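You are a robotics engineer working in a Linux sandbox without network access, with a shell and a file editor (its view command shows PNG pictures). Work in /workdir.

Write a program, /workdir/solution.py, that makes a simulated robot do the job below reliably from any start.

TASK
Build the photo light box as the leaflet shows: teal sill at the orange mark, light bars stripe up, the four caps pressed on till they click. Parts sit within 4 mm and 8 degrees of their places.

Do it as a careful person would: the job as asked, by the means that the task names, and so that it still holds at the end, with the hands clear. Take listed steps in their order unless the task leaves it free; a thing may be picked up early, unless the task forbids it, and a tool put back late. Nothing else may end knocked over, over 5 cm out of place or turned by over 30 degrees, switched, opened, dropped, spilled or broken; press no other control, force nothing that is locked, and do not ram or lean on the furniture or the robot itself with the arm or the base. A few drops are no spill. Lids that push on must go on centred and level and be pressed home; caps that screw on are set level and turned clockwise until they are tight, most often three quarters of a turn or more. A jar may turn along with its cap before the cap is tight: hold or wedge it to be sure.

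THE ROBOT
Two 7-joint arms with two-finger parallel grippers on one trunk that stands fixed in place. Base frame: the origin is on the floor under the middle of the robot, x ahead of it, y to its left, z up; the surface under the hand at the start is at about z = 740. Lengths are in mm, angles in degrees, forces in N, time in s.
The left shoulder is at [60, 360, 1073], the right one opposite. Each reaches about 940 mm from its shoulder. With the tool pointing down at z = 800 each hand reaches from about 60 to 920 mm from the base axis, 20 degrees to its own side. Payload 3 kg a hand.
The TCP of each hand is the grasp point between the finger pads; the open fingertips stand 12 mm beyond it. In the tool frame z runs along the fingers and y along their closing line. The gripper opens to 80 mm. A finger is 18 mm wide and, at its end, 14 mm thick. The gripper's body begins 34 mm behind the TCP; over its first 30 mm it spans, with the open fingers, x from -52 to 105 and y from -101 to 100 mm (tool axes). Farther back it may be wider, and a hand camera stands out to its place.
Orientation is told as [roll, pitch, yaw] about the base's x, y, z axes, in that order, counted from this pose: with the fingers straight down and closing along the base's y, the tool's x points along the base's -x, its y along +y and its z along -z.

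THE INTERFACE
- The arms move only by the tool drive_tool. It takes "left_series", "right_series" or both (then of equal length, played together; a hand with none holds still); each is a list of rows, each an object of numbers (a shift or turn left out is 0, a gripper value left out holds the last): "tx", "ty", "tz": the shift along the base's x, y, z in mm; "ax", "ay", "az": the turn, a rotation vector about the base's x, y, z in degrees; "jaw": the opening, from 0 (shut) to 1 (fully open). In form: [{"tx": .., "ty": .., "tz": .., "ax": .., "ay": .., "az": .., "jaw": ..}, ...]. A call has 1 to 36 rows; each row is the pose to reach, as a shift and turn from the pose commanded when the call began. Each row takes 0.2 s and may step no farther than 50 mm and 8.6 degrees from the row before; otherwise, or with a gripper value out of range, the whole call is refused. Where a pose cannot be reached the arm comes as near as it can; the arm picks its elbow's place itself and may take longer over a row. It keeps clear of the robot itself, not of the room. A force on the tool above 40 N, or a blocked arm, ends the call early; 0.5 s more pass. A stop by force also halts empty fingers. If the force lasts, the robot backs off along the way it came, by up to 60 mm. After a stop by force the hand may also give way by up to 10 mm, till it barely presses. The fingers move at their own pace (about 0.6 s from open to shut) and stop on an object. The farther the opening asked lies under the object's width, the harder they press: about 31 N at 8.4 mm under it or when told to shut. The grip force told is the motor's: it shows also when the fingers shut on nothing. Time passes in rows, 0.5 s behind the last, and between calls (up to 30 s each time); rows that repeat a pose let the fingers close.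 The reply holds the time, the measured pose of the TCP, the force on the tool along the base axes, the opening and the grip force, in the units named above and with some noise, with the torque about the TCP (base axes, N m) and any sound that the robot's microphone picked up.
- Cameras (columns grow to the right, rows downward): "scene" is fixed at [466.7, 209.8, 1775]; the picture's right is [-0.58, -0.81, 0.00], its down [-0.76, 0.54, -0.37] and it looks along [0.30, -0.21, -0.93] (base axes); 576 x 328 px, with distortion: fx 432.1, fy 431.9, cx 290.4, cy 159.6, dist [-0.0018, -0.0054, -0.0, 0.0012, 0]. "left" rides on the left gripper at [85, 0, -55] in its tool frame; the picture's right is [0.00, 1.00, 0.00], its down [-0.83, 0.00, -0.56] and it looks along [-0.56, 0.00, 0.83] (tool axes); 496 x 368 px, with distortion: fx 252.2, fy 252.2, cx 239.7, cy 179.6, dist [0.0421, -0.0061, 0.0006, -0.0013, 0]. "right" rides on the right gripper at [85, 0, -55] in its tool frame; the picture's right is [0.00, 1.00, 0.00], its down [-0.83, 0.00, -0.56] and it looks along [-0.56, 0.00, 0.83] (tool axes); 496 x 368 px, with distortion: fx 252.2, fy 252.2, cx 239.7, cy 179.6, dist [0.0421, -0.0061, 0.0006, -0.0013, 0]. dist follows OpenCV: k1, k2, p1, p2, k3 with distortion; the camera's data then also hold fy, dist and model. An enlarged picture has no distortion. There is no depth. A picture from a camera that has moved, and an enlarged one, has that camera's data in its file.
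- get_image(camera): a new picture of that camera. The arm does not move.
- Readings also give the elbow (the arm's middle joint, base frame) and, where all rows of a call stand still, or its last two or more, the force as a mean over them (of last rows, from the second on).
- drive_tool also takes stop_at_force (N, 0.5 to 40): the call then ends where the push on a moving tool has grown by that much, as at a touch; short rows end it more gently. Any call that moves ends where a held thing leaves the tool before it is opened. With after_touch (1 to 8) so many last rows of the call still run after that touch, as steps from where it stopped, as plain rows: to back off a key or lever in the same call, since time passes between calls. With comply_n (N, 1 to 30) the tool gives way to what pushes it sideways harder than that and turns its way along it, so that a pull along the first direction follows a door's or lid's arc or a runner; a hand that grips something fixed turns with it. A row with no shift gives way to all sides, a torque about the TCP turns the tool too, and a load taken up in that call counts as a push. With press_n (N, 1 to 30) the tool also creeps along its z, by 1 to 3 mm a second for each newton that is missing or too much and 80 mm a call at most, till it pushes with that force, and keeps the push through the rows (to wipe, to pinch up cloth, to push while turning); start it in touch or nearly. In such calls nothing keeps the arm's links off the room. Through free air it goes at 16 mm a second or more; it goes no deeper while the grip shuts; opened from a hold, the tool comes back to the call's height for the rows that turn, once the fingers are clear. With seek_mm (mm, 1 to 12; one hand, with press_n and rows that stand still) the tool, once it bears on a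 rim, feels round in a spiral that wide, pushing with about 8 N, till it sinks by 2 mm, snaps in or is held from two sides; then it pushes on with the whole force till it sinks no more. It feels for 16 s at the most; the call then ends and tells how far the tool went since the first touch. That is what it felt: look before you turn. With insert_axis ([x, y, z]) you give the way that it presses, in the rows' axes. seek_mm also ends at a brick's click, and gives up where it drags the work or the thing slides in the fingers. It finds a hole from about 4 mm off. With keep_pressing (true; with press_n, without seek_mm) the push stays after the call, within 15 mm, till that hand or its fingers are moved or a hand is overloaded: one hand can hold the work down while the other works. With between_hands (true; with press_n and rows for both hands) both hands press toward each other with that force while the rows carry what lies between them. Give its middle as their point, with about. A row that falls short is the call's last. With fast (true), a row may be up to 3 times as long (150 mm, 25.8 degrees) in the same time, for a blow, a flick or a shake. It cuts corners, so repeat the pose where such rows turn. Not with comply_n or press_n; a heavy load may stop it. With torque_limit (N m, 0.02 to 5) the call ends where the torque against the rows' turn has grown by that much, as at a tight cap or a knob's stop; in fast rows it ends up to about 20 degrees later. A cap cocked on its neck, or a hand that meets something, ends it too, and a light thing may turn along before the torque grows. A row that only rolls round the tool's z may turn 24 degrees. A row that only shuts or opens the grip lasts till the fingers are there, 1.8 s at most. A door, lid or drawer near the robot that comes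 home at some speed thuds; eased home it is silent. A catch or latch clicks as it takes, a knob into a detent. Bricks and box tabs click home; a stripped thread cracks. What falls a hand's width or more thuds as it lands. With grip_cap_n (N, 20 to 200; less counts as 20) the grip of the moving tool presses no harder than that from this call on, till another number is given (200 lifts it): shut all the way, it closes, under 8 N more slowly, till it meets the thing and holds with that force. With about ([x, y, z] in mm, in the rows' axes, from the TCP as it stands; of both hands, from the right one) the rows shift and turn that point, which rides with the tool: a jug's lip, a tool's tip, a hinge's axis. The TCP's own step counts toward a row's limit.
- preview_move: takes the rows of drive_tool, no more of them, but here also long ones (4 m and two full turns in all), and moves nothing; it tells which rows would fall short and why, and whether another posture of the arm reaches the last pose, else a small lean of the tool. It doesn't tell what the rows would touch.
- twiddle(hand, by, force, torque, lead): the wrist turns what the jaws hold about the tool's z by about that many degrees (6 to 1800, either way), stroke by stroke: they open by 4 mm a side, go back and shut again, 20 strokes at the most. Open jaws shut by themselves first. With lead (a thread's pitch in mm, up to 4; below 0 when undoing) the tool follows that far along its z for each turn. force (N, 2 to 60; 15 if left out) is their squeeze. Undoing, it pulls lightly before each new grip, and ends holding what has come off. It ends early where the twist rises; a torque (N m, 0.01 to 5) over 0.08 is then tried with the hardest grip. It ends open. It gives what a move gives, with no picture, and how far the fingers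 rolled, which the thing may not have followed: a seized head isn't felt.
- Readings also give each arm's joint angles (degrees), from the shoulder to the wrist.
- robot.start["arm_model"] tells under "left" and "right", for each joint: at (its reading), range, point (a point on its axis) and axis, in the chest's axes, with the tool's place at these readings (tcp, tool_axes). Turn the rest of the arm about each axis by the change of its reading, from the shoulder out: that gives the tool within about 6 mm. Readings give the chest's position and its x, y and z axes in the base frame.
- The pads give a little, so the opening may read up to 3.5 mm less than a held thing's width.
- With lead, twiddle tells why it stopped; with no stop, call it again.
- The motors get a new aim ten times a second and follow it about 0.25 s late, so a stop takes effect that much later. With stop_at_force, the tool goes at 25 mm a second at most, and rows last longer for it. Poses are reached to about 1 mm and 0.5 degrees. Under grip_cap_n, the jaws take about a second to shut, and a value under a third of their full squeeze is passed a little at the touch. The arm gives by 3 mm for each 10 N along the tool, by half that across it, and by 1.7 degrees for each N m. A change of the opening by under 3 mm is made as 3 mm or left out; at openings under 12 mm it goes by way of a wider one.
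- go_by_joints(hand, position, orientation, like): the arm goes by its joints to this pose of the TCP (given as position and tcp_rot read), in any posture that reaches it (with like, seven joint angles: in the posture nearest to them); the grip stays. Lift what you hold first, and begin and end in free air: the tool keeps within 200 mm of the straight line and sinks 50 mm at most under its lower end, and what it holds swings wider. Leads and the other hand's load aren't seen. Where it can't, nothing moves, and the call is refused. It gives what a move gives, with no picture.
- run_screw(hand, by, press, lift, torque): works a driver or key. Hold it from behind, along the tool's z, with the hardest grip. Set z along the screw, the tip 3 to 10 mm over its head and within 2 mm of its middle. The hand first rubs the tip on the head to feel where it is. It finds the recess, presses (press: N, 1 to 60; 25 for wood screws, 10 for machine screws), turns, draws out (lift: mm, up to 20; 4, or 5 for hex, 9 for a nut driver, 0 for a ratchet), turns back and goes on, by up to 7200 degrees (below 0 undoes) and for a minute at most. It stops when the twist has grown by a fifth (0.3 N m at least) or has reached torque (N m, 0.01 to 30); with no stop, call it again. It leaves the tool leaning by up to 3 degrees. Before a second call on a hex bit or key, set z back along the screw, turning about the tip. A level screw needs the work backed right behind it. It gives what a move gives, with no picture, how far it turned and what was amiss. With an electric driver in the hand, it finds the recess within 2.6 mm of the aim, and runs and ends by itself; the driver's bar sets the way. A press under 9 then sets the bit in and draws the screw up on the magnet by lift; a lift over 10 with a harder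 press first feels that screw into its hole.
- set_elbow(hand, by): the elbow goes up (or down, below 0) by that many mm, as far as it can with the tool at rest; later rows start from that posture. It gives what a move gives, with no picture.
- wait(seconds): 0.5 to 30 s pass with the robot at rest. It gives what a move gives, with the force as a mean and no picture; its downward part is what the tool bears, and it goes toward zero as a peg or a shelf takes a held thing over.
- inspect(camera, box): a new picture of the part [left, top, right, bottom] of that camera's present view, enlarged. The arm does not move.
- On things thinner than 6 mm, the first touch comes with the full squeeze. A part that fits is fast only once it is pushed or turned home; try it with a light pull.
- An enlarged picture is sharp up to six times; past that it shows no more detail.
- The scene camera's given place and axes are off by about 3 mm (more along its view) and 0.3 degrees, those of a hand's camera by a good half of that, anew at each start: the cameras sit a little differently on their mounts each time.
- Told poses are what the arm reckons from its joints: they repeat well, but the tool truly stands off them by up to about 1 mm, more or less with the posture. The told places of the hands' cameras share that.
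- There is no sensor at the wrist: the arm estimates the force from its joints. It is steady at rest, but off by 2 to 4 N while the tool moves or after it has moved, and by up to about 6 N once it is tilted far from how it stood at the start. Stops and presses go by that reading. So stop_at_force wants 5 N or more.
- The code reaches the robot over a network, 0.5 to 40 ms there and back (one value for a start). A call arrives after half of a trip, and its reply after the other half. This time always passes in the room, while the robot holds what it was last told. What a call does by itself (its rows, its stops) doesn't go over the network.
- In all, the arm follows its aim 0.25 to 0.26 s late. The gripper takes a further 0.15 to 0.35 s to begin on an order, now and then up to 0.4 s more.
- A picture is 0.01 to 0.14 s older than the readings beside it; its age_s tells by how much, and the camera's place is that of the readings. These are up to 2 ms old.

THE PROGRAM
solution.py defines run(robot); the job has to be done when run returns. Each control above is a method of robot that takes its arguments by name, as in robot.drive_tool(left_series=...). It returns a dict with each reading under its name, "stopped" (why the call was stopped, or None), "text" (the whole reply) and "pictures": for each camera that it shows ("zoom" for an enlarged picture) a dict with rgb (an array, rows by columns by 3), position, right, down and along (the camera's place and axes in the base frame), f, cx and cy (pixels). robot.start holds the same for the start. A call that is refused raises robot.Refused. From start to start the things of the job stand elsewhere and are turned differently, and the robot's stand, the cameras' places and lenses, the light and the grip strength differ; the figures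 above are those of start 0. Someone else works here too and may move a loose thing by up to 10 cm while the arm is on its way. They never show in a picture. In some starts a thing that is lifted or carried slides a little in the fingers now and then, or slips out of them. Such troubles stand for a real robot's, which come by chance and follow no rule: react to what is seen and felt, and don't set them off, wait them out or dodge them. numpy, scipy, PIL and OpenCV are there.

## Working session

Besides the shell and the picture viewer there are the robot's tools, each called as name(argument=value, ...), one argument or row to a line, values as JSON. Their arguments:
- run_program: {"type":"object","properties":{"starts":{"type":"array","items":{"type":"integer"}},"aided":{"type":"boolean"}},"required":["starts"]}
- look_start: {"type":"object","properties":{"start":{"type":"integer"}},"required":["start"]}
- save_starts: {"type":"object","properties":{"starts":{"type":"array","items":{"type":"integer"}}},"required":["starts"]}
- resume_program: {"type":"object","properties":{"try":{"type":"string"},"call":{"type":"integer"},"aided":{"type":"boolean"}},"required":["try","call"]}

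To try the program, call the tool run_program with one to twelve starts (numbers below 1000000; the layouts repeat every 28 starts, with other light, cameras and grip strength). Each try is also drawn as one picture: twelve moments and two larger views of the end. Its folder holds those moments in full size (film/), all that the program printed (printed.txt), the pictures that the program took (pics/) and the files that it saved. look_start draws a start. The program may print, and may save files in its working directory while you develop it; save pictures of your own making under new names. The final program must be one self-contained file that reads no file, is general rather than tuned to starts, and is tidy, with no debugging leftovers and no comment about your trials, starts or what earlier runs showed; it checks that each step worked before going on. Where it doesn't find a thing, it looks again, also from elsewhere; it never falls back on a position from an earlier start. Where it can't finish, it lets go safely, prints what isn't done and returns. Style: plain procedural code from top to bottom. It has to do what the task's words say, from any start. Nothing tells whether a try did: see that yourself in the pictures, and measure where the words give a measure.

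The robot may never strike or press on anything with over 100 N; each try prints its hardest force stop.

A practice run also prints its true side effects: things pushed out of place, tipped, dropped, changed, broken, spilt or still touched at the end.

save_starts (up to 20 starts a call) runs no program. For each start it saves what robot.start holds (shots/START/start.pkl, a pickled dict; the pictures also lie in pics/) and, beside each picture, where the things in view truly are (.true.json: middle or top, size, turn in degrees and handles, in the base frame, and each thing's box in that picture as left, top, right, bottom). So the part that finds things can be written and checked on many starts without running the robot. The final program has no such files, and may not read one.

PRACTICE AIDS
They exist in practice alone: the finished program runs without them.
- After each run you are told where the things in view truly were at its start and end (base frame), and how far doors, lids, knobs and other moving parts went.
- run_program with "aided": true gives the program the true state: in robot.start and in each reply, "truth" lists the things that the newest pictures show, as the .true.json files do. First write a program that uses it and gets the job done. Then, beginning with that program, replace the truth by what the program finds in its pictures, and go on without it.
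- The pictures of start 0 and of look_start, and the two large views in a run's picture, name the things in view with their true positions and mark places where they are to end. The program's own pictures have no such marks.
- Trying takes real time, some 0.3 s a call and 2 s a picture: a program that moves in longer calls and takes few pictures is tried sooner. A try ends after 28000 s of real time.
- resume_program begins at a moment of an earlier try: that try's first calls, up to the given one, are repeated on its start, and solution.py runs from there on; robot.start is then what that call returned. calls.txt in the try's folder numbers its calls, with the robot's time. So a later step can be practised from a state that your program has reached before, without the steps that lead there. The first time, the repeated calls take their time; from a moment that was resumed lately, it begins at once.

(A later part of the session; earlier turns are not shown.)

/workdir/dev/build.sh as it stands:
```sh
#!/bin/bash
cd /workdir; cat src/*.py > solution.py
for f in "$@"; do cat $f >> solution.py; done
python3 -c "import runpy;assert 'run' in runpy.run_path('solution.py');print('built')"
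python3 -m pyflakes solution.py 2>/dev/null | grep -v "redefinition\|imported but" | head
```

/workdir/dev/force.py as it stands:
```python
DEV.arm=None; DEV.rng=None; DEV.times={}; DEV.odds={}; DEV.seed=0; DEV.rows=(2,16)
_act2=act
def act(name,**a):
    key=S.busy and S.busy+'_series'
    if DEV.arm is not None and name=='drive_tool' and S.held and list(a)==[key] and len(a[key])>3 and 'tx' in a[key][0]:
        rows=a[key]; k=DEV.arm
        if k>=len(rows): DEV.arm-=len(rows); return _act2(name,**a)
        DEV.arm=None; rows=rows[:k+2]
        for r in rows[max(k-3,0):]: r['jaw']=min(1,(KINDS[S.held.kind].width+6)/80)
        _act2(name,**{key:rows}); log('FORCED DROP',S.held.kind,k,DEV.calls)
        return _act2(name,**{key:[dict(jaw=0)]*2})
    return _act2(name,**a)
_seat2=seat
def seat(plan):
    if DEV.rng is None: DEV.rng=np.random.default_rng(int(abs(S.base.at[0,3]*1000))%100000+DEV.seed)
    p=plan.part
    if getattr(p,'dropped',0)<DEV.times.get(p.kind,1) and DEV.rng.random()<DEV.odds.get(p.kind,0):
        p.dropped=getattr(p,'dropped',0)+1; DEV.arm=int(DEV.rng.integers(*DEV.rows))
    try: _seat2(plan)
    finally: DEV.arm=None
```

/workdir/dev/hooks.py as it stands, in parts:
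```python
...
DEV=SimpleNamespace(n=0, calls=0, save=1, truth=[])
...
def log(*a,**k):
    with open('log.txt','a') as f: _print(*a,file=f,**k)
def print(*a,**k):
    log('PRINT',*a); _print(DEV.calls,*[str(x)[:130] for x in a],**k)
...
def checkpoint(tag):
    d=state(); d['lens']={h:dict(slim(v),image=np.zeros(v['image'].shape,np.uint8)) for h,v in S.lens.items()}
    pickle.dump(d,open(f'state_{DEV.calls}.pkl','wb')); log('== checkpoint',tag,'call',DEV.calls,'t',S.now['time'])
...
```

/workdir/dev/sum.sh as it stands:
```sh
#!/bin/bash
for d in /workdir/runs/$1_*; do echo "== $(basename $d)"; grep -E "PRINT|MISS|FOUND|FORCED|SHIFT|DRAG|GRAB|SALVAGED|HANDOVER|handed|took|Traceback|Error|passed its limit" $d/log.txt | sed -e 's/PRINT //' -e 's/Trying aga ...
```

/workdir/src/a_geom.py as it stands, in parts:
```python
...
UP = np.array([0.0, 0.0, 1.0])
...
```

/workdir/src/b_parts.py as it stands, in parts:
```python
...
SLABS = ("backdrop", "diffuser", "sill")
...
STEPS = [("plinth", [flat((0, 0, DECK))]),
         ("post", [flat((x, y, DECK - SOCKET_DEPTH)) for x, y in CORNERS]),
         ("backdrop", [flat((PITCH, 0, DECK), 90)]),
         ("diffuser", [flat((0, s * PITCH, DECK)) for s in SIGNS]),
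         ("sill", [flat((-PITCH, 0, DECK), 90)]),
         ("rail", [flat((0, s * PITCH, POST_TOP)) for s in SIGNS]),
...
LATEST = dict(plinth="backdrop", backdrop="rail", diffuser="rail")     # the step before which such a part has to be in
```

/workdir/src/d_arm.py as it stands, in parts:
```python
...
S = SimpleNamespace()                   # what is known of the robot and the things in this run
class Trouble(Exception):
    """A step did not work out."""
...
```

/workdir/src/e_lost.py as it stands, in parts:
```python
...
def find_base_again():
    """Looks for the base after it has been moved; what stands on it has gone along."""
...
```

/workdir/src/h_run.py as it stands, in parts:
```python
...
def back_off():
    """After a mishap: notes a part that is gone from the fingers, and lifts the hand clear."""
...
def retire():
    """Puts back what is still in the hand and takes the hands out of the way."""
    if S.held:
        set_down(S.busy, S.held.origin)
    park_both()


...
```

```bash
cd /workdir && grep -n "" runs/036_start125/log.txt | sed -n '/bar slipped/,/SALVAGED 612/p' | cut -c1-190; awk '$1>=519 && $1<=530 || $1>=560&&$1<=571' runs/036_start125/joints.txt | sed -e 's/\[[^]]*, [^]]*, [^]]*, [^]]*, [^]]*, [^]]*, [^]]*\]//'
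```

```text
264:PRINT Trying again: the bar slipped out of the fingers.
265:== checkpoint lost bar call 461 t 670.2
266:FOUND bar [ 608.96 -384.34  756.52] tilt 178 204s ('err', array([-1.04, -0.34, -0.48]), 156)
267:== checkpoint found bar call 522 t 799.7
268:PLAN bar right 9.0 0 [45.  0. 14.] 0 0
269:  fit208 measure sup 0.80 at [ 633.58 -383.84  756.07] d [-0.21  5.41  0.27] [ 0.   -0.03 -0.26]
270:  STOP 529 stopped in row 6 (right hand): the force on the tool changed by as much as was asked
271:PRINT Trying again: the bar is not where it was.
272:== checkpoint lost bar call 531 t 845.4
273:FOUND bar [ 634.06 -383.91  761.36] tilt 0 65s ('err', array([0.06, 0.09, 0.36]), 0)
274:== checkpoint found bar call 562 t 895.6
275:PLAN bar right 8.3 0 [30.  0. 14.] 0 0
276:  fit209 measure sup 0.82 at [ 633.83 -383.68  756.86] d [-0.22 -0.25  0.51] [-0.07  0.21  0.02]
277:  fit210 measure sup 0.81 at [ 633.76 -383.71  756.38] d [ 0.04 -0.07 -0.48] [-0.01  0.07 -0.12]
278:  fit211 measure sup 0.79 at [ 633.8  -383.73  756.49] d [ 0.05 -0.03 -0.37] [-0.    0.01 -0.06]
279:PRINT Trying again: the bar is not where it was.
280:== checkpoint lost bar call 572 t 940.5
281:FOUND bar [ 650.61 -382.2   757.17] tilt 22 68s ('err', array([-0.39, -0.2 ,  0.17]), 23)
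282:== checkpoint found bar call 603 t 992.4
283:  choose took 6s
284:GRAB bar right cost 22 skew 10 lean 0 depth 7 rise 0 upright True open 35 tooltilt 12 edge [ 652.47 -382.    761.81] call 603
285:  fit212 measure sup 0.86 at [ 648.55 -382.04  752.42] d [ 0.38  0.04 -0.17] [ 0.75 -0.08  0.02]
286:  fit213 measure sup 0.77 at [ 648.55 -382.36  752.22] d [-0.31 -0.04 -0.19] [ 0.03  0.06 -0.06]
287:  fit214 measure sup 0.81 at [ 648.55 -382.14  752.35] d [-0.1  -0.02 -0.07] [ 0.05  0.02 -0.04]
288:SALVAGED 612
523 drive_tool [629.2, -512.5, 1073.2] [-0.3, 0.2, -15.2]  [-1.8, -1.2, 0.7] 79.9
524 go_by_joints [630.0, -512.8, 1072.8] [-0.1, -0.1, -15.2]  [-1.1, -1.0, 0.4] 79.9
525 drive_tool 
526 drive_tool [621.5, -361.3, 844.9] [0.0, 0.0, -87.4]  [-2.0, -0.4, -0.5] 35.5
528 drive_tool [635.6, -428.3, 793.6] [-0.1, 0.1, -87.7]  [-1.6, -1.7, -0.2] 35.5
529 drive_tool [636.0, -428.7, 777.6] [-0.1, 0.1, -87.7]  [-0.7, -1.0, 2.5] 35.5
530 wait [635.9, -428.7, 777.6] [-0.1, 0.1, -87.7]  [-0.8, -1.1, 2.1] 35.5
563 drive_tool [523.6, -379.3, 1080.1] [0.1, -0.3, -2.3]  [-1.5, -1.4, 1.2] 36.3
564 drive_tool [618.9, -367.7, 857.8] [0.5, 0.2, -87.9]  [-1.9, -1.3, 0.6] 36.3
566 drive_tool [634.8, -413.9, 793.8] [0.4, 0.2, -87.8]  [-0.8, -0.6, 0.5] 36.3
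567 drive_tool [635.1, -413.9, 777.0] [0.3, 0.2, -87.8]  [-3.4, -1.0, 8.3] 36.6
569 drive_tool [636.8, -414.0, 778.3] [0.4, 0.1, -87.9]  [-1.1, -0.6, 8.9] 0.0
570 drive_tool [636.9, -414.0, 778.3] [0.2, 0.2, -87.9]  [-1.1, -0.6, -0.2] 35.9
571 wait [636.9, -414.0, 778.3] [0.2, 0.2, -87.9]  [-1.0, -0.7, 0.0] 35.9
```

```bash
cd /workdir && python3 - <<'E'
import glob,re,os
for d in sorted(glob.glob('runs/0*')):
    f=d+'/log.txt'
    if not os.path.exists(f): continue
    L=open(f).read().split('\n')
    if any(l.startswith('RESUME') for l in L[:2]): continue
    for i,l in enumerate(L):
        if 'slipped out' in l and not any('FORCED' in x for x in L[max(i-4,0):i]):
            prev=[x for x in L[max(i-14,0):i] if re.match(r'\s*fit\d+|PLAN|\s*lowered',x)]
            k=max([j for j,x in enumerate(prev) if x.startswith('PLAN')],default=-1)
            who=[x.split()[1] if 'fit' in x else x.split()[0] for x in prev[k+1:]]
            fo=next((x for x in L[i:i+8] if x.startswith('FOUND')),'')
            print(d[5:],l.split('the ')[1].split()[0],len(who),who[-1:] ,re.sub(r'\d+s.*\]\),','true',fo)[6:])
E
```

```text
017_start16 plinth 4 ['measure_in_hand'] 
017_start5 bar 4 ['measure_in_hand'] bar [789.52 146.32 759.48] tilt 78 17s
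021_start3 post 8 ['measure_in_hand'] post [667.32  96.4  756.85] tilt 90 true 90)
021_start3 post 7 ['measure_in_hand'] post [724.38 100.64 827.82] tilt 0 true 0)
022_start32 sill 7 ['measure_in_hand'] sill [773.9  215.48 753.39] tilt 25 true 52)
022_start38 sill 11 ['corner_seen'] sill [764.21 320.52 758.82] tilt 41 true 41)
022_start44 rail 5 ['measure_in_hand'] rail [657.31 197.26 756.99] tilt 23 true 24)
022_start6 cap 5 ['measure_in_hand'] cap [ 737.38 -403.36  756.88] tilt 90 true 0)
029_start64 post 3 ['measure'] 
029_start68 post 9 ['measure_in_hand'] 
031_start75 post 7 ['measure_in_hand'] 
031_start75 post 3 ['measure'] 
031_start89 cap 6 ['measure_in_hand'] cap [811.48 169.12 755.41] tilt 0 true 0)
036_start122 post 3 ['measure'] 
036_start125 backdrop 6 ['measure_in_hand'] backdrop [824.47 303.57 798.11] tilt 41 true 41)
036_start125 bar 6 ['measure_in_hand'] bar [ 608.96 -384.34  756.52] tilt 178 true 156)
036_start127 rail 6 ['measure_in_hand'] rail [657.22 239.27 760.11] tilt 1 true 0)
036_start127 bar 6 ['measure_in_hand'] bar [ 651.35 -358.76  761.11] tilt 0 true 0)
```

```bash
cd /workdir && cat > dev/x9.py <<'E'
DEV.save=1; DEV.odds=dict(plinth=0.6,backdrop=0.5,diffuser=0.4,sill=0.6,rail=0.4,bar=0.4,cap=0.3,roof=0.6); DEV.last='roof'; DEV.rows=(2,20)
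STEPS[:]=STEPS[:[n for n,_ in STEPS].index(DEV.last)+1]
def persist(step,*arguments):
    for S.attempt in range(6):
        try:
            if S.attempt: back_off()
            if S.base and S.base.lost: find_base_again()
            return step(*arguments)
        except Stuck:
            log('PRINT stuck',DEV.calls)
            if arguments[0] in LATEST and not getattr(DEV,'late_'+arguments[0],0): setattr(DEV,'late_'+arguments[0],1); raise
            last=Trouble('stuck'); break
        except Trouble as trouble:
            log('PRINT again',DEV.calls,trouble); last=trouble
    log('PRINT GAVE UP',arguments[:1],DEV.calls); checkpoint('gave up')
    if arguments and arguments[0] in SLABS+('cap','plinth'):
        S.attempt=0; back_off(); retire(); return
    raise last
E
dev/build.sh dev/hooks.py dev/force.py dev/x9.py
```

```text
built
```

run_program(
  starts=[140,141,142,143,144,145],
  aided=true,
)

```text
start 140: the program ran to its end; ended at 1912 s after 1266 calls; force stops 0; side effects: none; picture: runs/037_start140/film.png
truly, at the start (base frame, mm): light box base middle [710.0, -37.0, 762.0], turned -98.0 degrees; show plinth middle [743.0, 143.0, 759.0], turned 163.0 degrees; grooved post middle [872.0, 124.0, 827.0], turned -92.0 degrees; grooved post middle [855.0, -198.0, 827.0], turned -90.0 degrees; grooved post middle [802.0, 126.0, 827.0], turned -92.0 degrees; grooved post middle [785.0, -198.0, 827.0], turned -90.0 degrees; backdrop panel middle [880.0, 291.0, 800.0], turned -92.0 degrees; diffuser panel middle [825.0, 293.0, 800.0], turned -92.0 degrees; diffuser panel middle [770.0, 295.0, 800.0], turned -92.0 degrees; front sill middle [718.0, 296.0, 762.0], turned -92.0 degrees; side rail middle [669.0, 277.0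, 760.0], turned -92.0 degrees; light bar middle [647.0, -310.0, 761.0], turned -90.0 degrees; side rail middle [617.0, 279.0, 760.0], turned -92.0 degrees; light bar middle [595.0, -310.0, 761.0], turned -90.0 degrees; diffuser roof middle [812.0, -355.0, 761.0], turned -90.0 degrees; corner cap middle [772.0, -233.0, 755.0], turned -12.0 degrees
truly, at the end (base frame, mm): light box base middle [666.0, -18.0, 762.0], turned -98.0 degrees; show plinth middle [667.0, -19.0, 783.0], turned -134.0 degrees; grooved post middle [603.0, 67.0, 825.0], turned -8.0 degrees; grooved post middle [751.0, 46.0, 825.0], turned -98.0 degrees; backdrop panel middle [741.0, -29.0, 824.0], turned -98.0 degrees; diffuser panel middle [677.0, 56.0, 824.0], turned 172.0 degrees; front sill middle [592.0, -8.0, 786.0], turned -98.0 degrees; side rail middle [677.0, 56.0, 882.0], turned -8.0 degrees; light bar middle [592.0, -8.0, 891.0], turned -98.0 degrees; side rail middle [656.0, -93.0, 882.0], turned -8.0 degrees; light bar middle [740.0, -29.0, 891.0], turned -98.0 degrees; diffuser roof middle [665.0, -17.0, 894.0], turned -98.0 degrees; corner cap middle [582.0, -82.0, 903.0], turned -44.0 degrees; corner cap middle [730.0, -103.0, 903.0], turned -174.0 degrees; corner cap middle [603.0, 67.0, 903.0], turned 93.0 degrees; corner cap middle [751.0, 46.0, 903.0], turned -60.0 degrees
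1264 The light box is built.

start 141: the program ran to its end; ended at 1465 s after 992 calls; force stops 0; side effects: none; picture: runs/037_start141/film.png
truly, at the start (base frame, mm): light box base middle [746.0, -94.0, 762.0], turned -93.0 degrees; show plinth middle [694.0, 134.0, 759.0], turned 72.0 degrees; grooved post middle [831.0, 92.0, 827.0], turned -96.0 degrees; grooved post middle [832.0, -254.0, 827.0], turned -91.0 degrees; grooved post middle [762.0, 99.0, 827.0], turned -96.0 degrees; grooved post middle [762.0, -252.0, 827.0], turned -91.0 degrees; backdrop panel middle [852.0, 257.0, 800.0], turned -96.0 degrees; diffuser panel middle [797.0, 263.0, 800.0], turned -96.0 degrees; diffuser panel middle [742.0, 269.0, 800.0], turned -96.0 degrees; front sill middle [691.0, 275.0, 762.0], turned -96.0 degrees; side rail middle [641.0, 259.0, 760.0], turned -96.0 degrees; light bar middle [621.0, -361.0, 761.0], turned -91.0 degrees; side rail middle [589.0, 265.0, 760.0], turned -96.0 degrees; light bar middle [569.0, -360.0, 761.0], turned -91.0 degrees; diffuser roof middle [785.0, -410.0, 761.0], turned -91.0 degrees; corner cap middle [724.0, -300.0, 755.0], turned -151.0 degrees
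truly, at the end (base frame, mm): light box base middle [631.0, -31.0, 762.0], turned -94.0 degrees; show plinth middle [631.0, -32.0, 783.0], turned 38.0 degrees; grooved post middle [551.0, -100.0, 826.0], turned -94.0 degrees; grooved post middle [562.0, 49.0, 825.0], turned -94.0 degrees; grooved post middle [711.0, 38.0, 825.0], turned -94.0 degrees; backdrop panel middle [706.0, -38.0, 824.0], turned -94.0 degrees; diffuser panel middle [626.0, -106.0, 824.0], turned -5.0 degrees; diffuser panel middle [637.0, 44.0, 824.0], turned -4.0 degrees; front sill middle [556.0, -25.0, 786.0], turned 86.0 degrees; side rail middle [636.0, 43.0, 882.0], turned 176.0 degrees; light bar middle [556.0, -26.0, 891.0], turned -94.0 degrees; side rail middle [625.0, -107.0, 882.0], turned -4.0 degrees; light bar middle [705.0, -37.0, 891.0], turned -94.0 degrees; diffuser roof middle [631.0, -31.0, 894.0], turned -94.0 degrees; corner cap middle [551.0, -100.0, 903.0], turned -69.0 degrees; corner cap middle [700.0, -112.0, 903.0], turned 144.0 degrees
990 The light box is built.

start 142: the program ran to its end; ended at 1186 s after 824 calls; force stops 0; side effects: none; picture: runs/037_start142/film.png
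truly, at the start (base frame, mm): light box base middle [696.0, -91.0, 762.0], turned -92.0 degrees; show plinth middle [724.0, 110.0, 759.0], turned -58.0 degrees; grooved post middle [871.0, 81.0, 827.0], turned -85.0 degrees; grooved post middle [849.0, -256.0, 827.0], turned -86.0 degrees; grooved post middle [802.0, 75.0, 827.0], turned -85.0 degrees; grooved post middle [779.0, -261.0, 827.0], turned -86.0 degrees; backdrop panel middle [859.0, 248.0, 800.0], turned -85.0 degrees; diffuser panel middle [804.0, 243.0, 800.0], turned -85.0 degrees; diffuser panel middle [749.0, 238.0, 800.0], turned -85.0 degrees; front sill middle [697.0, 234.0, 762.0], turned -85.0 degrees; side rail middle [651.0, 208.0, 760.0], turned -85.0 degrees; light bar middle [649.0, -381.0, 761.0], turned -86.0 degrees; side rail middle [600.0, 204.0, 760.0], turned -85.0 degrees; light bar middle [597.0, -385.0, 761.0], turned -86.0 degrees; diffuser roof middle [816.0, -416.0, 761.0], turned -86.0 degrees; corner cap middle [816.0, -268.0, 755.0], turned 20.0 degrees
truly, at the end (base frame, mm): light box base middle [640.0, -79.0, 762.0], turned -91.0 degrees; show plinth middle [641.0, -80.0, 783.0], turned -118.0 degrees; grooved post middle [567.0, -3.0, 826.0], turned -91.0 degrees; grooved post middle [717.0, -6.0, 826.0], turned -91.0 degrees; grooved post middle [564.0, -153.0, 826.0], turned -91.0 degrees; grooved post middle [714.0, -156.0, 825.0], turned -91.0 degrees; backdrop panel middle [715.0, -81.0, 824.0], turned -92.0 degrees; diffuser panel middle [639.0, -154.0, 824.0], turned -1.0 degrees; diffuser panel middle [642.0, -4.0, 824.0], turned -1.0 degrees; front sill middle [565.0, -78.0, 786.0], turned -91.0 degrees; side rail middle [642.0, -4.0, 882.0],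 turned -1.0 degrees; light bar middle [716.0, -81.0, 891.0], turned 88.0 degrees; side rail middle [638.0, -155.0, 882.0], turned -1.0 degrees; light bar middle [566.0, -78.0, 891.0], turned 89.0 degrees; diffuser roof middle [639.0, -78.0, 906.0], turned -96.0 degrees; corner cap middle [563.0, -153.0, 903.0], turned 38.0 degrees
822 The light box is built.

start 143: the program ran to its end; ended at 1237 s after 781 calls; force stops 0; side effects: none; picture: runs/037_start143/film.png
truly, at the start (base frame, mm): light box base middle [700.0, -91.0, 762.0], turned -99.0 degrees; show plinth middle [722.0, 94.0, 759.0], turned -90.0 degrees; grooved post middle [872.0, 82.0, 827.0], turned -90.0 degrees; grooved post middle [832.0, -260.0, 827.0], turned -84.0 degrees; grooved post middle [802.0, 82.0, 827.0], turned -90.0 degrees; grooved post middle [762.0, -267.0, 827.0], turned -84.0 degrees; backdrop panel middle [874.0, 249.0, 800.0], turned -90.0 degrees; diffuser panel middle [819.0, 249.0, 800.0], turned -90.0 degrees; diffuser panel middle [764.0, 249.0, 800.0], turned -90.0 degrees; front sill middle [711.0, 249.0, 762.0], turned -90.0 degrees; side rail middle [663.0, 227.0, 760.0], turned -90.0 degrees; light bar middle [637.0, -393.0, 761.0], turned -84.0 degrees; side rail middle [611.0, 227.0, 760.0], turned -90.0 degrees; light bar middle [585.0, -399.0, 761.0], turned -84.0 degrees; diffuser roof middle [806.0, -421.0, 761.0], turned -84.0 degrees; corner cap middle [753.0, -303.0, 755.0], turned 2.0 degrees
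truly, at the end (base frame, mm): light box base middle [635.0, -66.0, 762.0], turned -101.0 degrees; show plinth middle [635.0, -67.0, 783.0], turned -145.0 degrees; grooved post middle [547.0, -125.0, 825.0], turned -101.0 degrees; grooved post middle [694.0, -154.0, 825.0], turned -101.0 degrees; grooved post middle [576.0, 22.0, 825.0], turned -101.0 degrees; grooved post middle [723.0, -7.0, 825.0], turned -101.0 degrees; backdrop panel middle [709.0, -80.0, 824.0], turned -101.0 degrees; diffuser panel middle [621.0, -140.0, 824.0], turned -11.0 degrees; diffuser panel middle [650.0, 8.0, 824.0], turned -11.0 degrees; front sill middle [562.0, -51.0, 786.0], turned -101.0 degrees; side rail middle [666.0, 47.0, 750.0], turned -8.0 degrees; light bar middle [637.0, -393.0, 761.0], turned -84.0 degrees; side rail middle [650.0, 7.0, 882.0], turned -11.0 degrees; light bar middle [585.0, -399.0, 761.0], turned -84.0 degrees; diffuser roof middle [806.0, -421.0, 761.0], turned -84.0 degrees; corner cap middle [753.0, -303.0, 755.0], turned 2.0 degrees
778 Stopped, as stuck. Not yet in place: rail, bar, cap, roof.

start 144: the program ran to its end; ended at 2286 s after 1212 calls; force stops 0; side effects: lightbox light0 on the floor; picture: runs/037_start144/film.png
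truly, at the start (base frame, mm): light box base middle [709.0, -96.0, 762.0], turned -89.0 degrees; show plinth middle [569.0, 108.0, 757.0], turned -92.0 degrees; grooved post middle [856.0, 73.0, 827.0], turned -94.0 degrees; grooved post middle [855.0, -248.0, 827.0], turned -90.0 degrees; grooved post middle [786.0, 77.0, 827.0], turned -94.0 degrees; grooved post middle [785.0, -248.0, 827.0], turned -90.0 degrees; backdrop panel middle [869.0, 239.0, 800.0], turned -94.0 degrees; diffuser panel middle [815.0, 243.0, 800.0], turned -94.0 degrees; diffuser panel middle [760.0, 247.0, 800.0], turned -94.0 degrees; front sill middle [708.0, 250.0, 762.0], turned -94.0 degrees; side rail middle [658.0, 232.0, 760.0], turned -94.0 degrees; light bar middle [647.0, -360.0, 761.0], turned -90.0 degrees; side rail middle [606.0, 236.0, 760.0], turned -94.0 degrees; light bar middle [595.0, -360.0, 761.0], turned -90.0 degrees; diffuser roof middle [812.0, -405.0, 761.0], turned -90.0 degrees; corner cap middle [753.0, -284.0, 755.0], turned -142.0 degrees
truly, at the end (base frame, mm): light box base middle [656.0, -60.0, 762.0], turned -89.0 degrees; show plinth middle [656.0, -59.0, 783.0], turned -93.0 degrees; grooved post middle [579.0, 13.0, 825.0], turned -88.0 degrees; grooved post middle [729.0, 17.0, 825.0], turned -89.0 degrees; grooved post middle [583.0, -137.0, 825.0], turned -178.0 degrees; grooved post middle [733.0, -133.0, 825.0], turned -89.0 degrees; backdrop panel middle [731.0, -59.0, 824.0], turned -89.0 degrees; diffuser panel middle [659.0, -135.0, 824.0], turned 1.0 degrees; diffuser panel middle [654.0, 15.0, 824.0], turned -179.0 degrees; front sill middle [581.0, -62.0, 786.0], turned -89.0 degrees; side rail middle [654.0, 16.0, 882.0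], turned 2.0 degrees; light bar middle [337.0, -203.0, 5.0], turned -163.0 degrees; side rail middle [659.0, -135.0, 882.0], turned 1.0 degrees; light bar middle [731.0, -58.0, 891.0], turned 91.0 degrees; diffuser roof middle [812.0, -405.0, 761.0], turned -90.0 degrees; corner cap middle [753.0, -284.0, 755.0], turned -142.0 degrees
1210 Stopped, as the bar was not found. Not yet in place: bar, cap, roof.

start 145: the program ran to its end; ended at 2256 s after 1379 calls; force stops 0; side effects: lightbox side1 was dropped, not set down; lightbox light0 was dropped, not set down; lightbox side0 was dropped, not set down; lightbox light1 was dropped, not set down; picture: runs/037_start145/film.png
truly, at the start (base frame, mm): light box base middle [649.0, 391.0, 762.0], turned -40.0 degrees; show plinth middle [500.0, 494.0, 759.0], turned -51.0 degrees; grooved post middle [623.0, 580.0, 827.0], turned -51.0 degrees; grooved post middle [863.0, 352.0, 827.0], turned -50.0 degrees; grooved post middle [569.0, 535.0, 827.0], turned -51.0 degrees; grooved post middle [810.0, 307.0, 827.0], turned -50.0 degrees; backdrop panel middle [518.0, 710.0, 800.0], turned -51.0 degrees; diffuser panel middle [476.0, 675.0, 800.0], turned -51.0 degrees; diffuser panel middle [434.0, 640.0, 800.0], turned -51.0 degrees; front sill middle [393.0, 607.0, 762.0], turned -51.0 degrees; side rail middle [370.0, 560.0, 760.0], turned -51.0 degrees; light bar middle [777.0, 132.0, 761.0], turned -50.0 degrees; side rail middle [330.0, 527.0, 760.0], turned -51.0 degrees; light bar middle [737.0, 99.0, 761.0], turned -50.0 degrees; diffuser roof middle [932.0, 205.0, 761.0], turned -50.0 degrees; corner cap middle [798.0, 246.0, 755.0], turned -46.0 degrees
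truly, at the end (base frame, mm): light box base middle [695.0, 435.0, 762.0], turned -44.0 degrees; grooved post middle [801.0, 436.0, 825.0], turned -134.0 degrees; grooved post middle [589.0, 434.0, 825.0], turned -44.0 degrees; grooved post middle [694.0, 542.0, 825.0], turned -44.0 degrees; grooved post middle [697.0, 329.0, 825.0], turned -134.0 degrees; backdrop panel middle [747.0, 490.0, 824.0], turned -44.0 degrees; diffuser panel middle [749.0, 383.0, 824.0], turned 45.0 degrees; diffuser panel middle [642.0, 488.0, 824.0], turned -135.0 degrees; front sill middle [643.0, 383.0, 786.0], turned -44.0 degrees; side rail middle [642.0, 487.0, 882.0], turned 46.0 degrees; light bar middle [748.0, 489.0, 891.0], turned 136.0 degrees; side rail middle [749.0, 383.0, 882.0], turned 46.0 degrees; light bar middle [642.0, 382.0, 891.0], turned -44.0 degrees; diffuser roof middle [929.0, 207.0, 761.0], turned -50.0 degrees; corner cap middle [697.0, 329.0, 903.0], turned 60.0 degrees; corner cap middle [589.0, 434.0, 903.0], turned 53.0 degrees
1372 Stopped, as the left hand has no free way. Not yet in place: roof.
```

```bash
cd /workdir; dev/sum.sh 037 | grep -v "is built\|handed\|SALVAGED\|HANDOVER\|choose took" | sed -e "s/('err', (//" -e 's/  */ /g'
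```

```text
== 037_start140
FORCED DROP plinth 19 83
FOUND plinth [685.11 47.05 783.01] tilt 0 46s [0.11, 0.05, 0.01]), 0)
FORCED DROP diffuser 8 280
FOUND diffuser [797.01 285.75 816.79] tilt 83 54s [-5.99, -6.25, 16.79]), 39)
GRAB diffuser left cost 10 skew 20 lean 20 depth 17 rise 16 upright True open 22 tooltilt 56 edge [824.33 330.68 872.21] call 388
again 396 the diffuser is not where it was
FOUND diffuser [796.94 294.08 804.53] tilt 31 32s [-6.06, 2.08, 4.53]), 39)
again 463 the left hand has no free way
GRAB diffuser left cost 5 skew 30 lean 0 depth 17 rise 15 upright True open 25 tooltilt 2 edge [823.85 294.94 849.6 ] call 493
again 497 the diffuser is not where it was
FOUND diffuser [844.86 290.18 764.01] tilt 90 16s [-0.14, 0.18, 1.01]), 90)
GRAB diffuser left cost 32 skew 65 lean 0 depth 7 rise 126 upright False open 33 tooltilt 25 edge [820.61 360.19 764.07] call 527
again 538 the diffuser is not where it was
FOUND diffuser [840.22 275.79 763.36] tilt 90 21s [0.22, 0.79, 0.36]), 90)
DRAG diffuser left by [-45. 0. 0.] open 0 tooltilt 18 call 568
FOUND diffuser [795.98 275.13 763.12] tilt 90 20s [-0.02, 0.13, 0.12]), 90)
GRAB diffuser left cost 34 skew -65 lean 0 depth 7 rise 126 upright False open 33 tooltilt 25 edge [764.49 208.07 763.38] call 602
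again 613 the diffuser is not where it was
FOUND diffuser [798. 290.99 763.56] tilt 90 21s [-0. , -0.01, 0.56]), 90)
GRAB diffuser left cost 33 skew 65 lean 0 depth 7 rise 126 upright False open 33 tooltilt 25 edge [790.38 361.25 763.37] call 643
again 655 the diffuser is not where it was
FOUND diffuser [799.43 268.8 763.98] tilt 90 17s [ 0.43, -0.2 , 0.98]), 90)
GRAB diffuser left cost 40 skew -65 lean 0 depth 7 rise 126 upright False open 33 tooltilt 25 edge [808.22 198.68 764.34] call 685
again 697 the diffuser is not where it was
FOUND diffuser [795.58 285.1 763.28] tilt 90 16s [-0.42, 0.1 , 0.28]), 90)
DRAG diffuser left by [-7.81 44.32 0. ] open 0 tooltilt 0 call 727
FOUND diffuser [788.75 328.49 763.02] tilt 89 22s [-0.25, 0.49, 0.02]), 89)
GRAB diffuser left cost 21 skew -60 lean 0 depth 12 rise 90 upright True open 38 tooltilt 32 edge [734.54 381.5 772.45] call 761
FORCED DROP rail 13 857
FOUND rail [668.71 138.41 751.7 ] tilt 0 41s [-0.29, -0.59, -0.3 ]), 0)
again 924 the left hand has no free way
again 926 the left hand has no free way
again 928 the left hand has no free way
again 931 the left hand has no free way
FORCED DROP bar 5 968
FOUND bar [ 594.52 -310.16 760.41] tilt 1 79s [-0.48, -0.16, -0.59]), 0)
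FORCED DROP cap 4 1130
FOUND cap [ 703.16 -311.64 754.21] tilt 1 35s [-68.84, -78.64, -0.79]), 0)
== 037_start141
FORCED DROP plinth 3 92
FOUND plinth [694.87 133.93 759.15] tilt 0 57s [-0.13, -0.07, 0.15]), 0)
FORCED DROP sill 2 381
FOUND sill [691.64 275.89 761.64] tilt 6 43s [ 0.64, -0.11, -0.36]), 7)
FORCED DROP rail 16 467
FOUND rail [593.87 224.93 759.51] tilt 19 49s [-0.13, -0.07, 0.51]), 20)
FORCED DROP rail 2 510
FOUND rail [666. 248.16 751.36] tilt 1 46s [ 0. , 0.16, -0.64]), 180)
FORCED DROP bar 12 645
FOUND bar [ 621.51 -359.97 761.76] tilt 1 103s [0.51, 0.03, 0.76]), 0)
FORCED DROP cap 4 755
FOUND cap [ 663.25 -315.3 755.89] tilt 0 49s [-60.75, -15.3 , 0.89]), 0)
FORCED DROP roof 9 914
FOUND roof [ 785.26 -408.49 761.88] tilt 0 15s [1.26, 0.51, 0.88]), 0)
== 037_start142
again 81 the plinth is not where it was
FOUND plinth [740.66 87.55 760.42] tilt 0 58s [ 0.66, -0.45, 1.42]), 0)
 MISS 154
again 155 the post did not go in
FORCED DROP diffuser 6 320
FOUND diffuser [749.34 238.43 800.9 ] tilt 5 14s [ 0.34, -0.57, 0.9 ]), 5)
FORCED DROP bar 12 502
FOUND bar [ 596.14 -384.24 760.64] tilt 1 89s [ 0.14, 0.76, -0.36]), 0)
FORCED DROP roof 19 748
FOUND roof [ 686.32 -248.97 769.39] tilt 8 18s [ 0.32, 0.03, -0.61]), 8)
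== 037_start143
FORCED DROP plinth 12 90
FOUND plinth [609.74 -27.75 783.54] tilt 0 52s [-0.26, 0.25, 0.54]), 0)
FOUND backdrop [871.15 260.31 800.66] tilt 7 14s [0.15, 0.31, 0.66]), 7)
FORCED DROP sill 19 405
FOUND sill [621.02 104.65 761.91] tilt 3 33s [ 0.02, 0.65, -0.09]), 3)
 MISS 472
again 483 the sill did not go in
 MISS 508
again 519 the sill did not go in
 MISS 537
again 548 the sill did not go in
FORCED DROP rail 6 584
FOUND rail [627.48 194.67 764.67] tilt 90 42s [ 0.48, -1.33, 1.67]), 89)
FORCED DROP rail 3 631
FOUND rail [665.91 46.89 750.43] tilt 15 26s [-0.09, -0.11, 0.43]), 16)
GRAB rail left cost 17 skew 0 lean 0 depth 17 rise 0 upright False open 19 tooltilt 4 edge [620.45 217.07 777.39] call 660
FOUND rail [701.63 142.11 751.64] tilt 0 51s [ 0.63, 0.11, -0.36]), 0)
FOUND rail [666.39 47.33 749.97] tilt 15 42s [ 0.39, 0.33, -0.03]), 16)
stuck 778
GAVE UP ('rail',) 778
Stopped, as stuck. Not yet in place: rail, bar, cap, roof.
== 037_start144
FORCED DROP plinth 6 88
FOUND plinth [570.12 94.32 757.51] tilt 12 57s [ 0.12, 1.32, -0.49]), 15)
FORCED DROP diffuser 19 339
FOUND diffuser [660.85 67.37 766.52] tilt 78 14s [ 0.85, -0.63, 0.52]), 77)
GRAB diffuser right cost 28 skew 60 lean 0 depth 17 rise 123 upright False open 47 tooltilt 37 edge [582.92 52.16 769.33] call 367
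FORCED DROP sill 16 454
FOUND sill [675.71 149.81 757.17] tilt 47 36s [-0.29, -0.19, 0.17]), 50)
GRAB sill left cost 26 skew -45 lean 0 depth 12 rise 9 upright True open 28 tooltilt 2 edge [660.16 114.79 767.01] call 483
FORCED DROP bar 17 636
again 754 the bar was not found
again 868 the bar was not found
again 982 the bar was not found
again 1096 the bar was not found
again 1210 the bar was not found
GAVE UP ('bar',) 1210
Stopped, as the bar was not found. Not yet in place: bar, cap, roof.
== 037_start145
FORCED DROP plinth 12 74
FOUND plinth [519.68 485.71 760.39] tilt 0 54s [1.68, 0.71, 1.39]), 0)
 MISS 169
again 170 the post did not go in
FOUND diffuser [440.14 647.31 801.33] tilt 7 14s [1.14, 0.31, 1.33]), 7)
FORCED DROP diffuser 14 327
FOUND diffuser [529.62 599.88 801.03] tilt 7 14s [ 0.62, -0.12, 1.03]), 7)
FORCED DROP diffuser 6 366
FOUND diffuser [416.37 634. 772.41] tilt 84 15s [0.37, 1. , 0.41]), 96)
again 400 the diffuser is not where it was
FOUND diffuser [510.03 563.34 771.31] tilt 78 18s [1.03, 0.34, 1.31]), 78)
GRAB diffuser left cost 10 skew -45 lean 0 depth 17 rise 66 upright True open 33 tooltilt 33 edge [486.41 517.72 782.15] call 430
 MISS 473
again 484 the diffuser did not go in
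GRAB diffuser left cost 15 skew 45 lean 0 depth 7 rise 69 upright True open 23 tooltilt 40 edge [361.95 626.29 781.18] call 505
again 508 the diffuser is not where it was
FOUND diffuser [415.67 641.05 769.82] tilt 83 20s [0.67, 1.05, 0.82]), 97)
GRAB diffuser left cost 13 skew 50 lean 0 depth 12 rise 74 upright True open 31 tooltilt 35 edge [371.27 674.51 772.6 ] call 538
again 557 the diffuser is not where it was
FOUND diffuser [570.33 541.69 767.1 ] tilt 90 18s [1.33, 0.69, 2.1 ]), 90)
GRAB diffuser left cost 19 skew 60 lean 0 depth 7 rise 91 upright True open 30 tooltilt 30 edge [550.93 593.86 767.14] call 587
again 598 the diffuser is not where it was
FOUND diffuser [578.72 528.01 766.83] tilt 90 21s [0.72, 0.01, 1.83]), 90)
GRAB diffuser left cost 19 skew 65 lean 0 depth 7 rise 95 upright True open 33 tooltilt 25 edge [553.23 577.49 767.07] call 628
FORCED DROP bar 19 784
FOUND bar [699.39 283.39 752.85] tilt 4 86s [1.39, 0.39, 1.85]), 4)
FORCED DROP bar 14 827
FOUND bar [751.17 201.64 754.69] tilt 1 68s [1.17, 0.64, 1.69]), 0)
GRAB bar left cost 17 skew -10 lean 0 depth 7 rise -0 upright True open 35 tooltilt 9 edge [769.12 185.25 759.78] call 859
FOUND bar [472.23 533.61 754.16] tilt 2 74s [1.23, 0.61, 1.16]), 0)
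FORCED DROP cap 11 977
FOUND cap [799.57 278.67 756.61] tilt 0 34s [1.57, 0.67, 1.61]), 0)
FORCED DROP cap 18 1018
FOUND cap [920.67 300.5 765.05] tilt 0 32s [125.67, 19.5 , 10.05]), 0)
again 1051 the cap is not where it was
FOUND cap [777.95 128.24 756.91] tilt 0 35s [ -17.05, -152.76, 1.91]), 0)
DRAG cap left by [-45. 0. 0.] open 80 tooltilt 36 call 1168
FOUND cap [893.13 305.24 756.36] tilt 179 36s [ 196.13, -24.76, -146.64]), 0)
DRAG cap left by [-61.28 -51.42 0. ] open 80 tooltilt 18 call 1198
FOUND cap [883.03 294.91 759.01] tilt 90 38s [ 186.03, -35.09, -143.99]), 0)
SHIFT cap left 47.2 -90 [-9. 0. 7.] 0 0
FOUND cap [537.73 585.65 758.64] tilt 90 39s [-159.27, 255.65, -144.36]), 0)
SHIFT cap left 7.8 -45 [-6.36 0. 13.36] 0 0
FOUND cap [522.46 574.2 756.21] tilt 0 36s [-174.54, 244.2 , -146.79]), 0)
again 1362 the left hand has no free way
again 1364 the left hand has no free way
again 1366 the left hand has no free way
again 1368 the left hand has no free way
again 1370 the left hand has no free way
again 1372 the left hand has no free way
GAVE UP ('roof',) 1372
Stopped, as the left hand has no free way. Not yet in place: roof.
```

```bash
cd /workdir && grep -n "" runs/037_start145/log.txt | sed -n '/checkpoint sill/,/FORCED DROP cap/p' | grep -E "PLAN|lowered|checkpoint|STOP|TEXT|FORCED|in_place" | cut -c1-170; cat runs/037_start145/printed.txt | tail -5
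```

```text
324:== checkpoint sill call 711 t 1031.2
325:PLAN rail left 1.6 0 [0. 0. 4.] 0 0
337:   lowered [-75.27  -0.11  -0.29  74.73  -0.07  -1.16] [0.4, 2.5, 4.7]
339:== checkpoint rail call 737 t 1071.0
340:PLAN rail left 1.6 0 [0. 0. 4.] 0 0
352:  STOP 768 stopped in row 20 (left hand): the force on the tool changed by as much as was asked
353:   lowered [-75.62  -0.35  -0.84  74.38  -0.82  -0.68] [-0.7, 2.3, 2.2]
355:== checkpoint rail call 772 t 1116.6
356:PLAN bar left 1.1 0 [0. 0. 5.] 0 0
363:  TEXT 784 heard: thud
364:FORCED DROP bar 19 784
366:== checkpoint lost bar call 788 t 1149.3
368:== checkpoint found bar call 816 t 1193.4
369:PLAN bar left 1.3 0 [15.  0.  5.] 0 0
376:  TEXT 827 heard: thud
377:FORCED DROP bar 14 827
379:== checkpoint lost bar call 831 t 1239.9
381:== checkpoint found bar call 859 t 1284.1
387:  STOP 873 stopped in row 19 (left hand): the force on the tool changed by as much as was asked
388:== checkpoint lost bar call 875 t 1337.7
390:== checkpoint found bar call 906 t 1385.7
391:PLAN bar left 4.9 0 [-15.   0.  14.] 0 0
403:   lowered [-74.76   0.59  -0.07  75.24   0.38   0.25] [-0.7, 2.2, 6.0]
405:== checkpoint bar call 931 t 1449.6
406:PLAN bar left 6.3 10 [45.  0. 14.] 0 0
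418:   lowered [-74.67   0.43   0.77  75.33   0.75  -0.17] [-3.0, 2.8, 5.1]
420:== checkpoint bar call 967 t 1500.1
421:PLAN cap left 5.5 0 [ 0.  0. 10.] 0 0
428:  TEXT 977 heard: thud
429:FORCED DROP cap 11 977
1372 Stopped, as the left hand has no free way. Not yet in place: roof.
```

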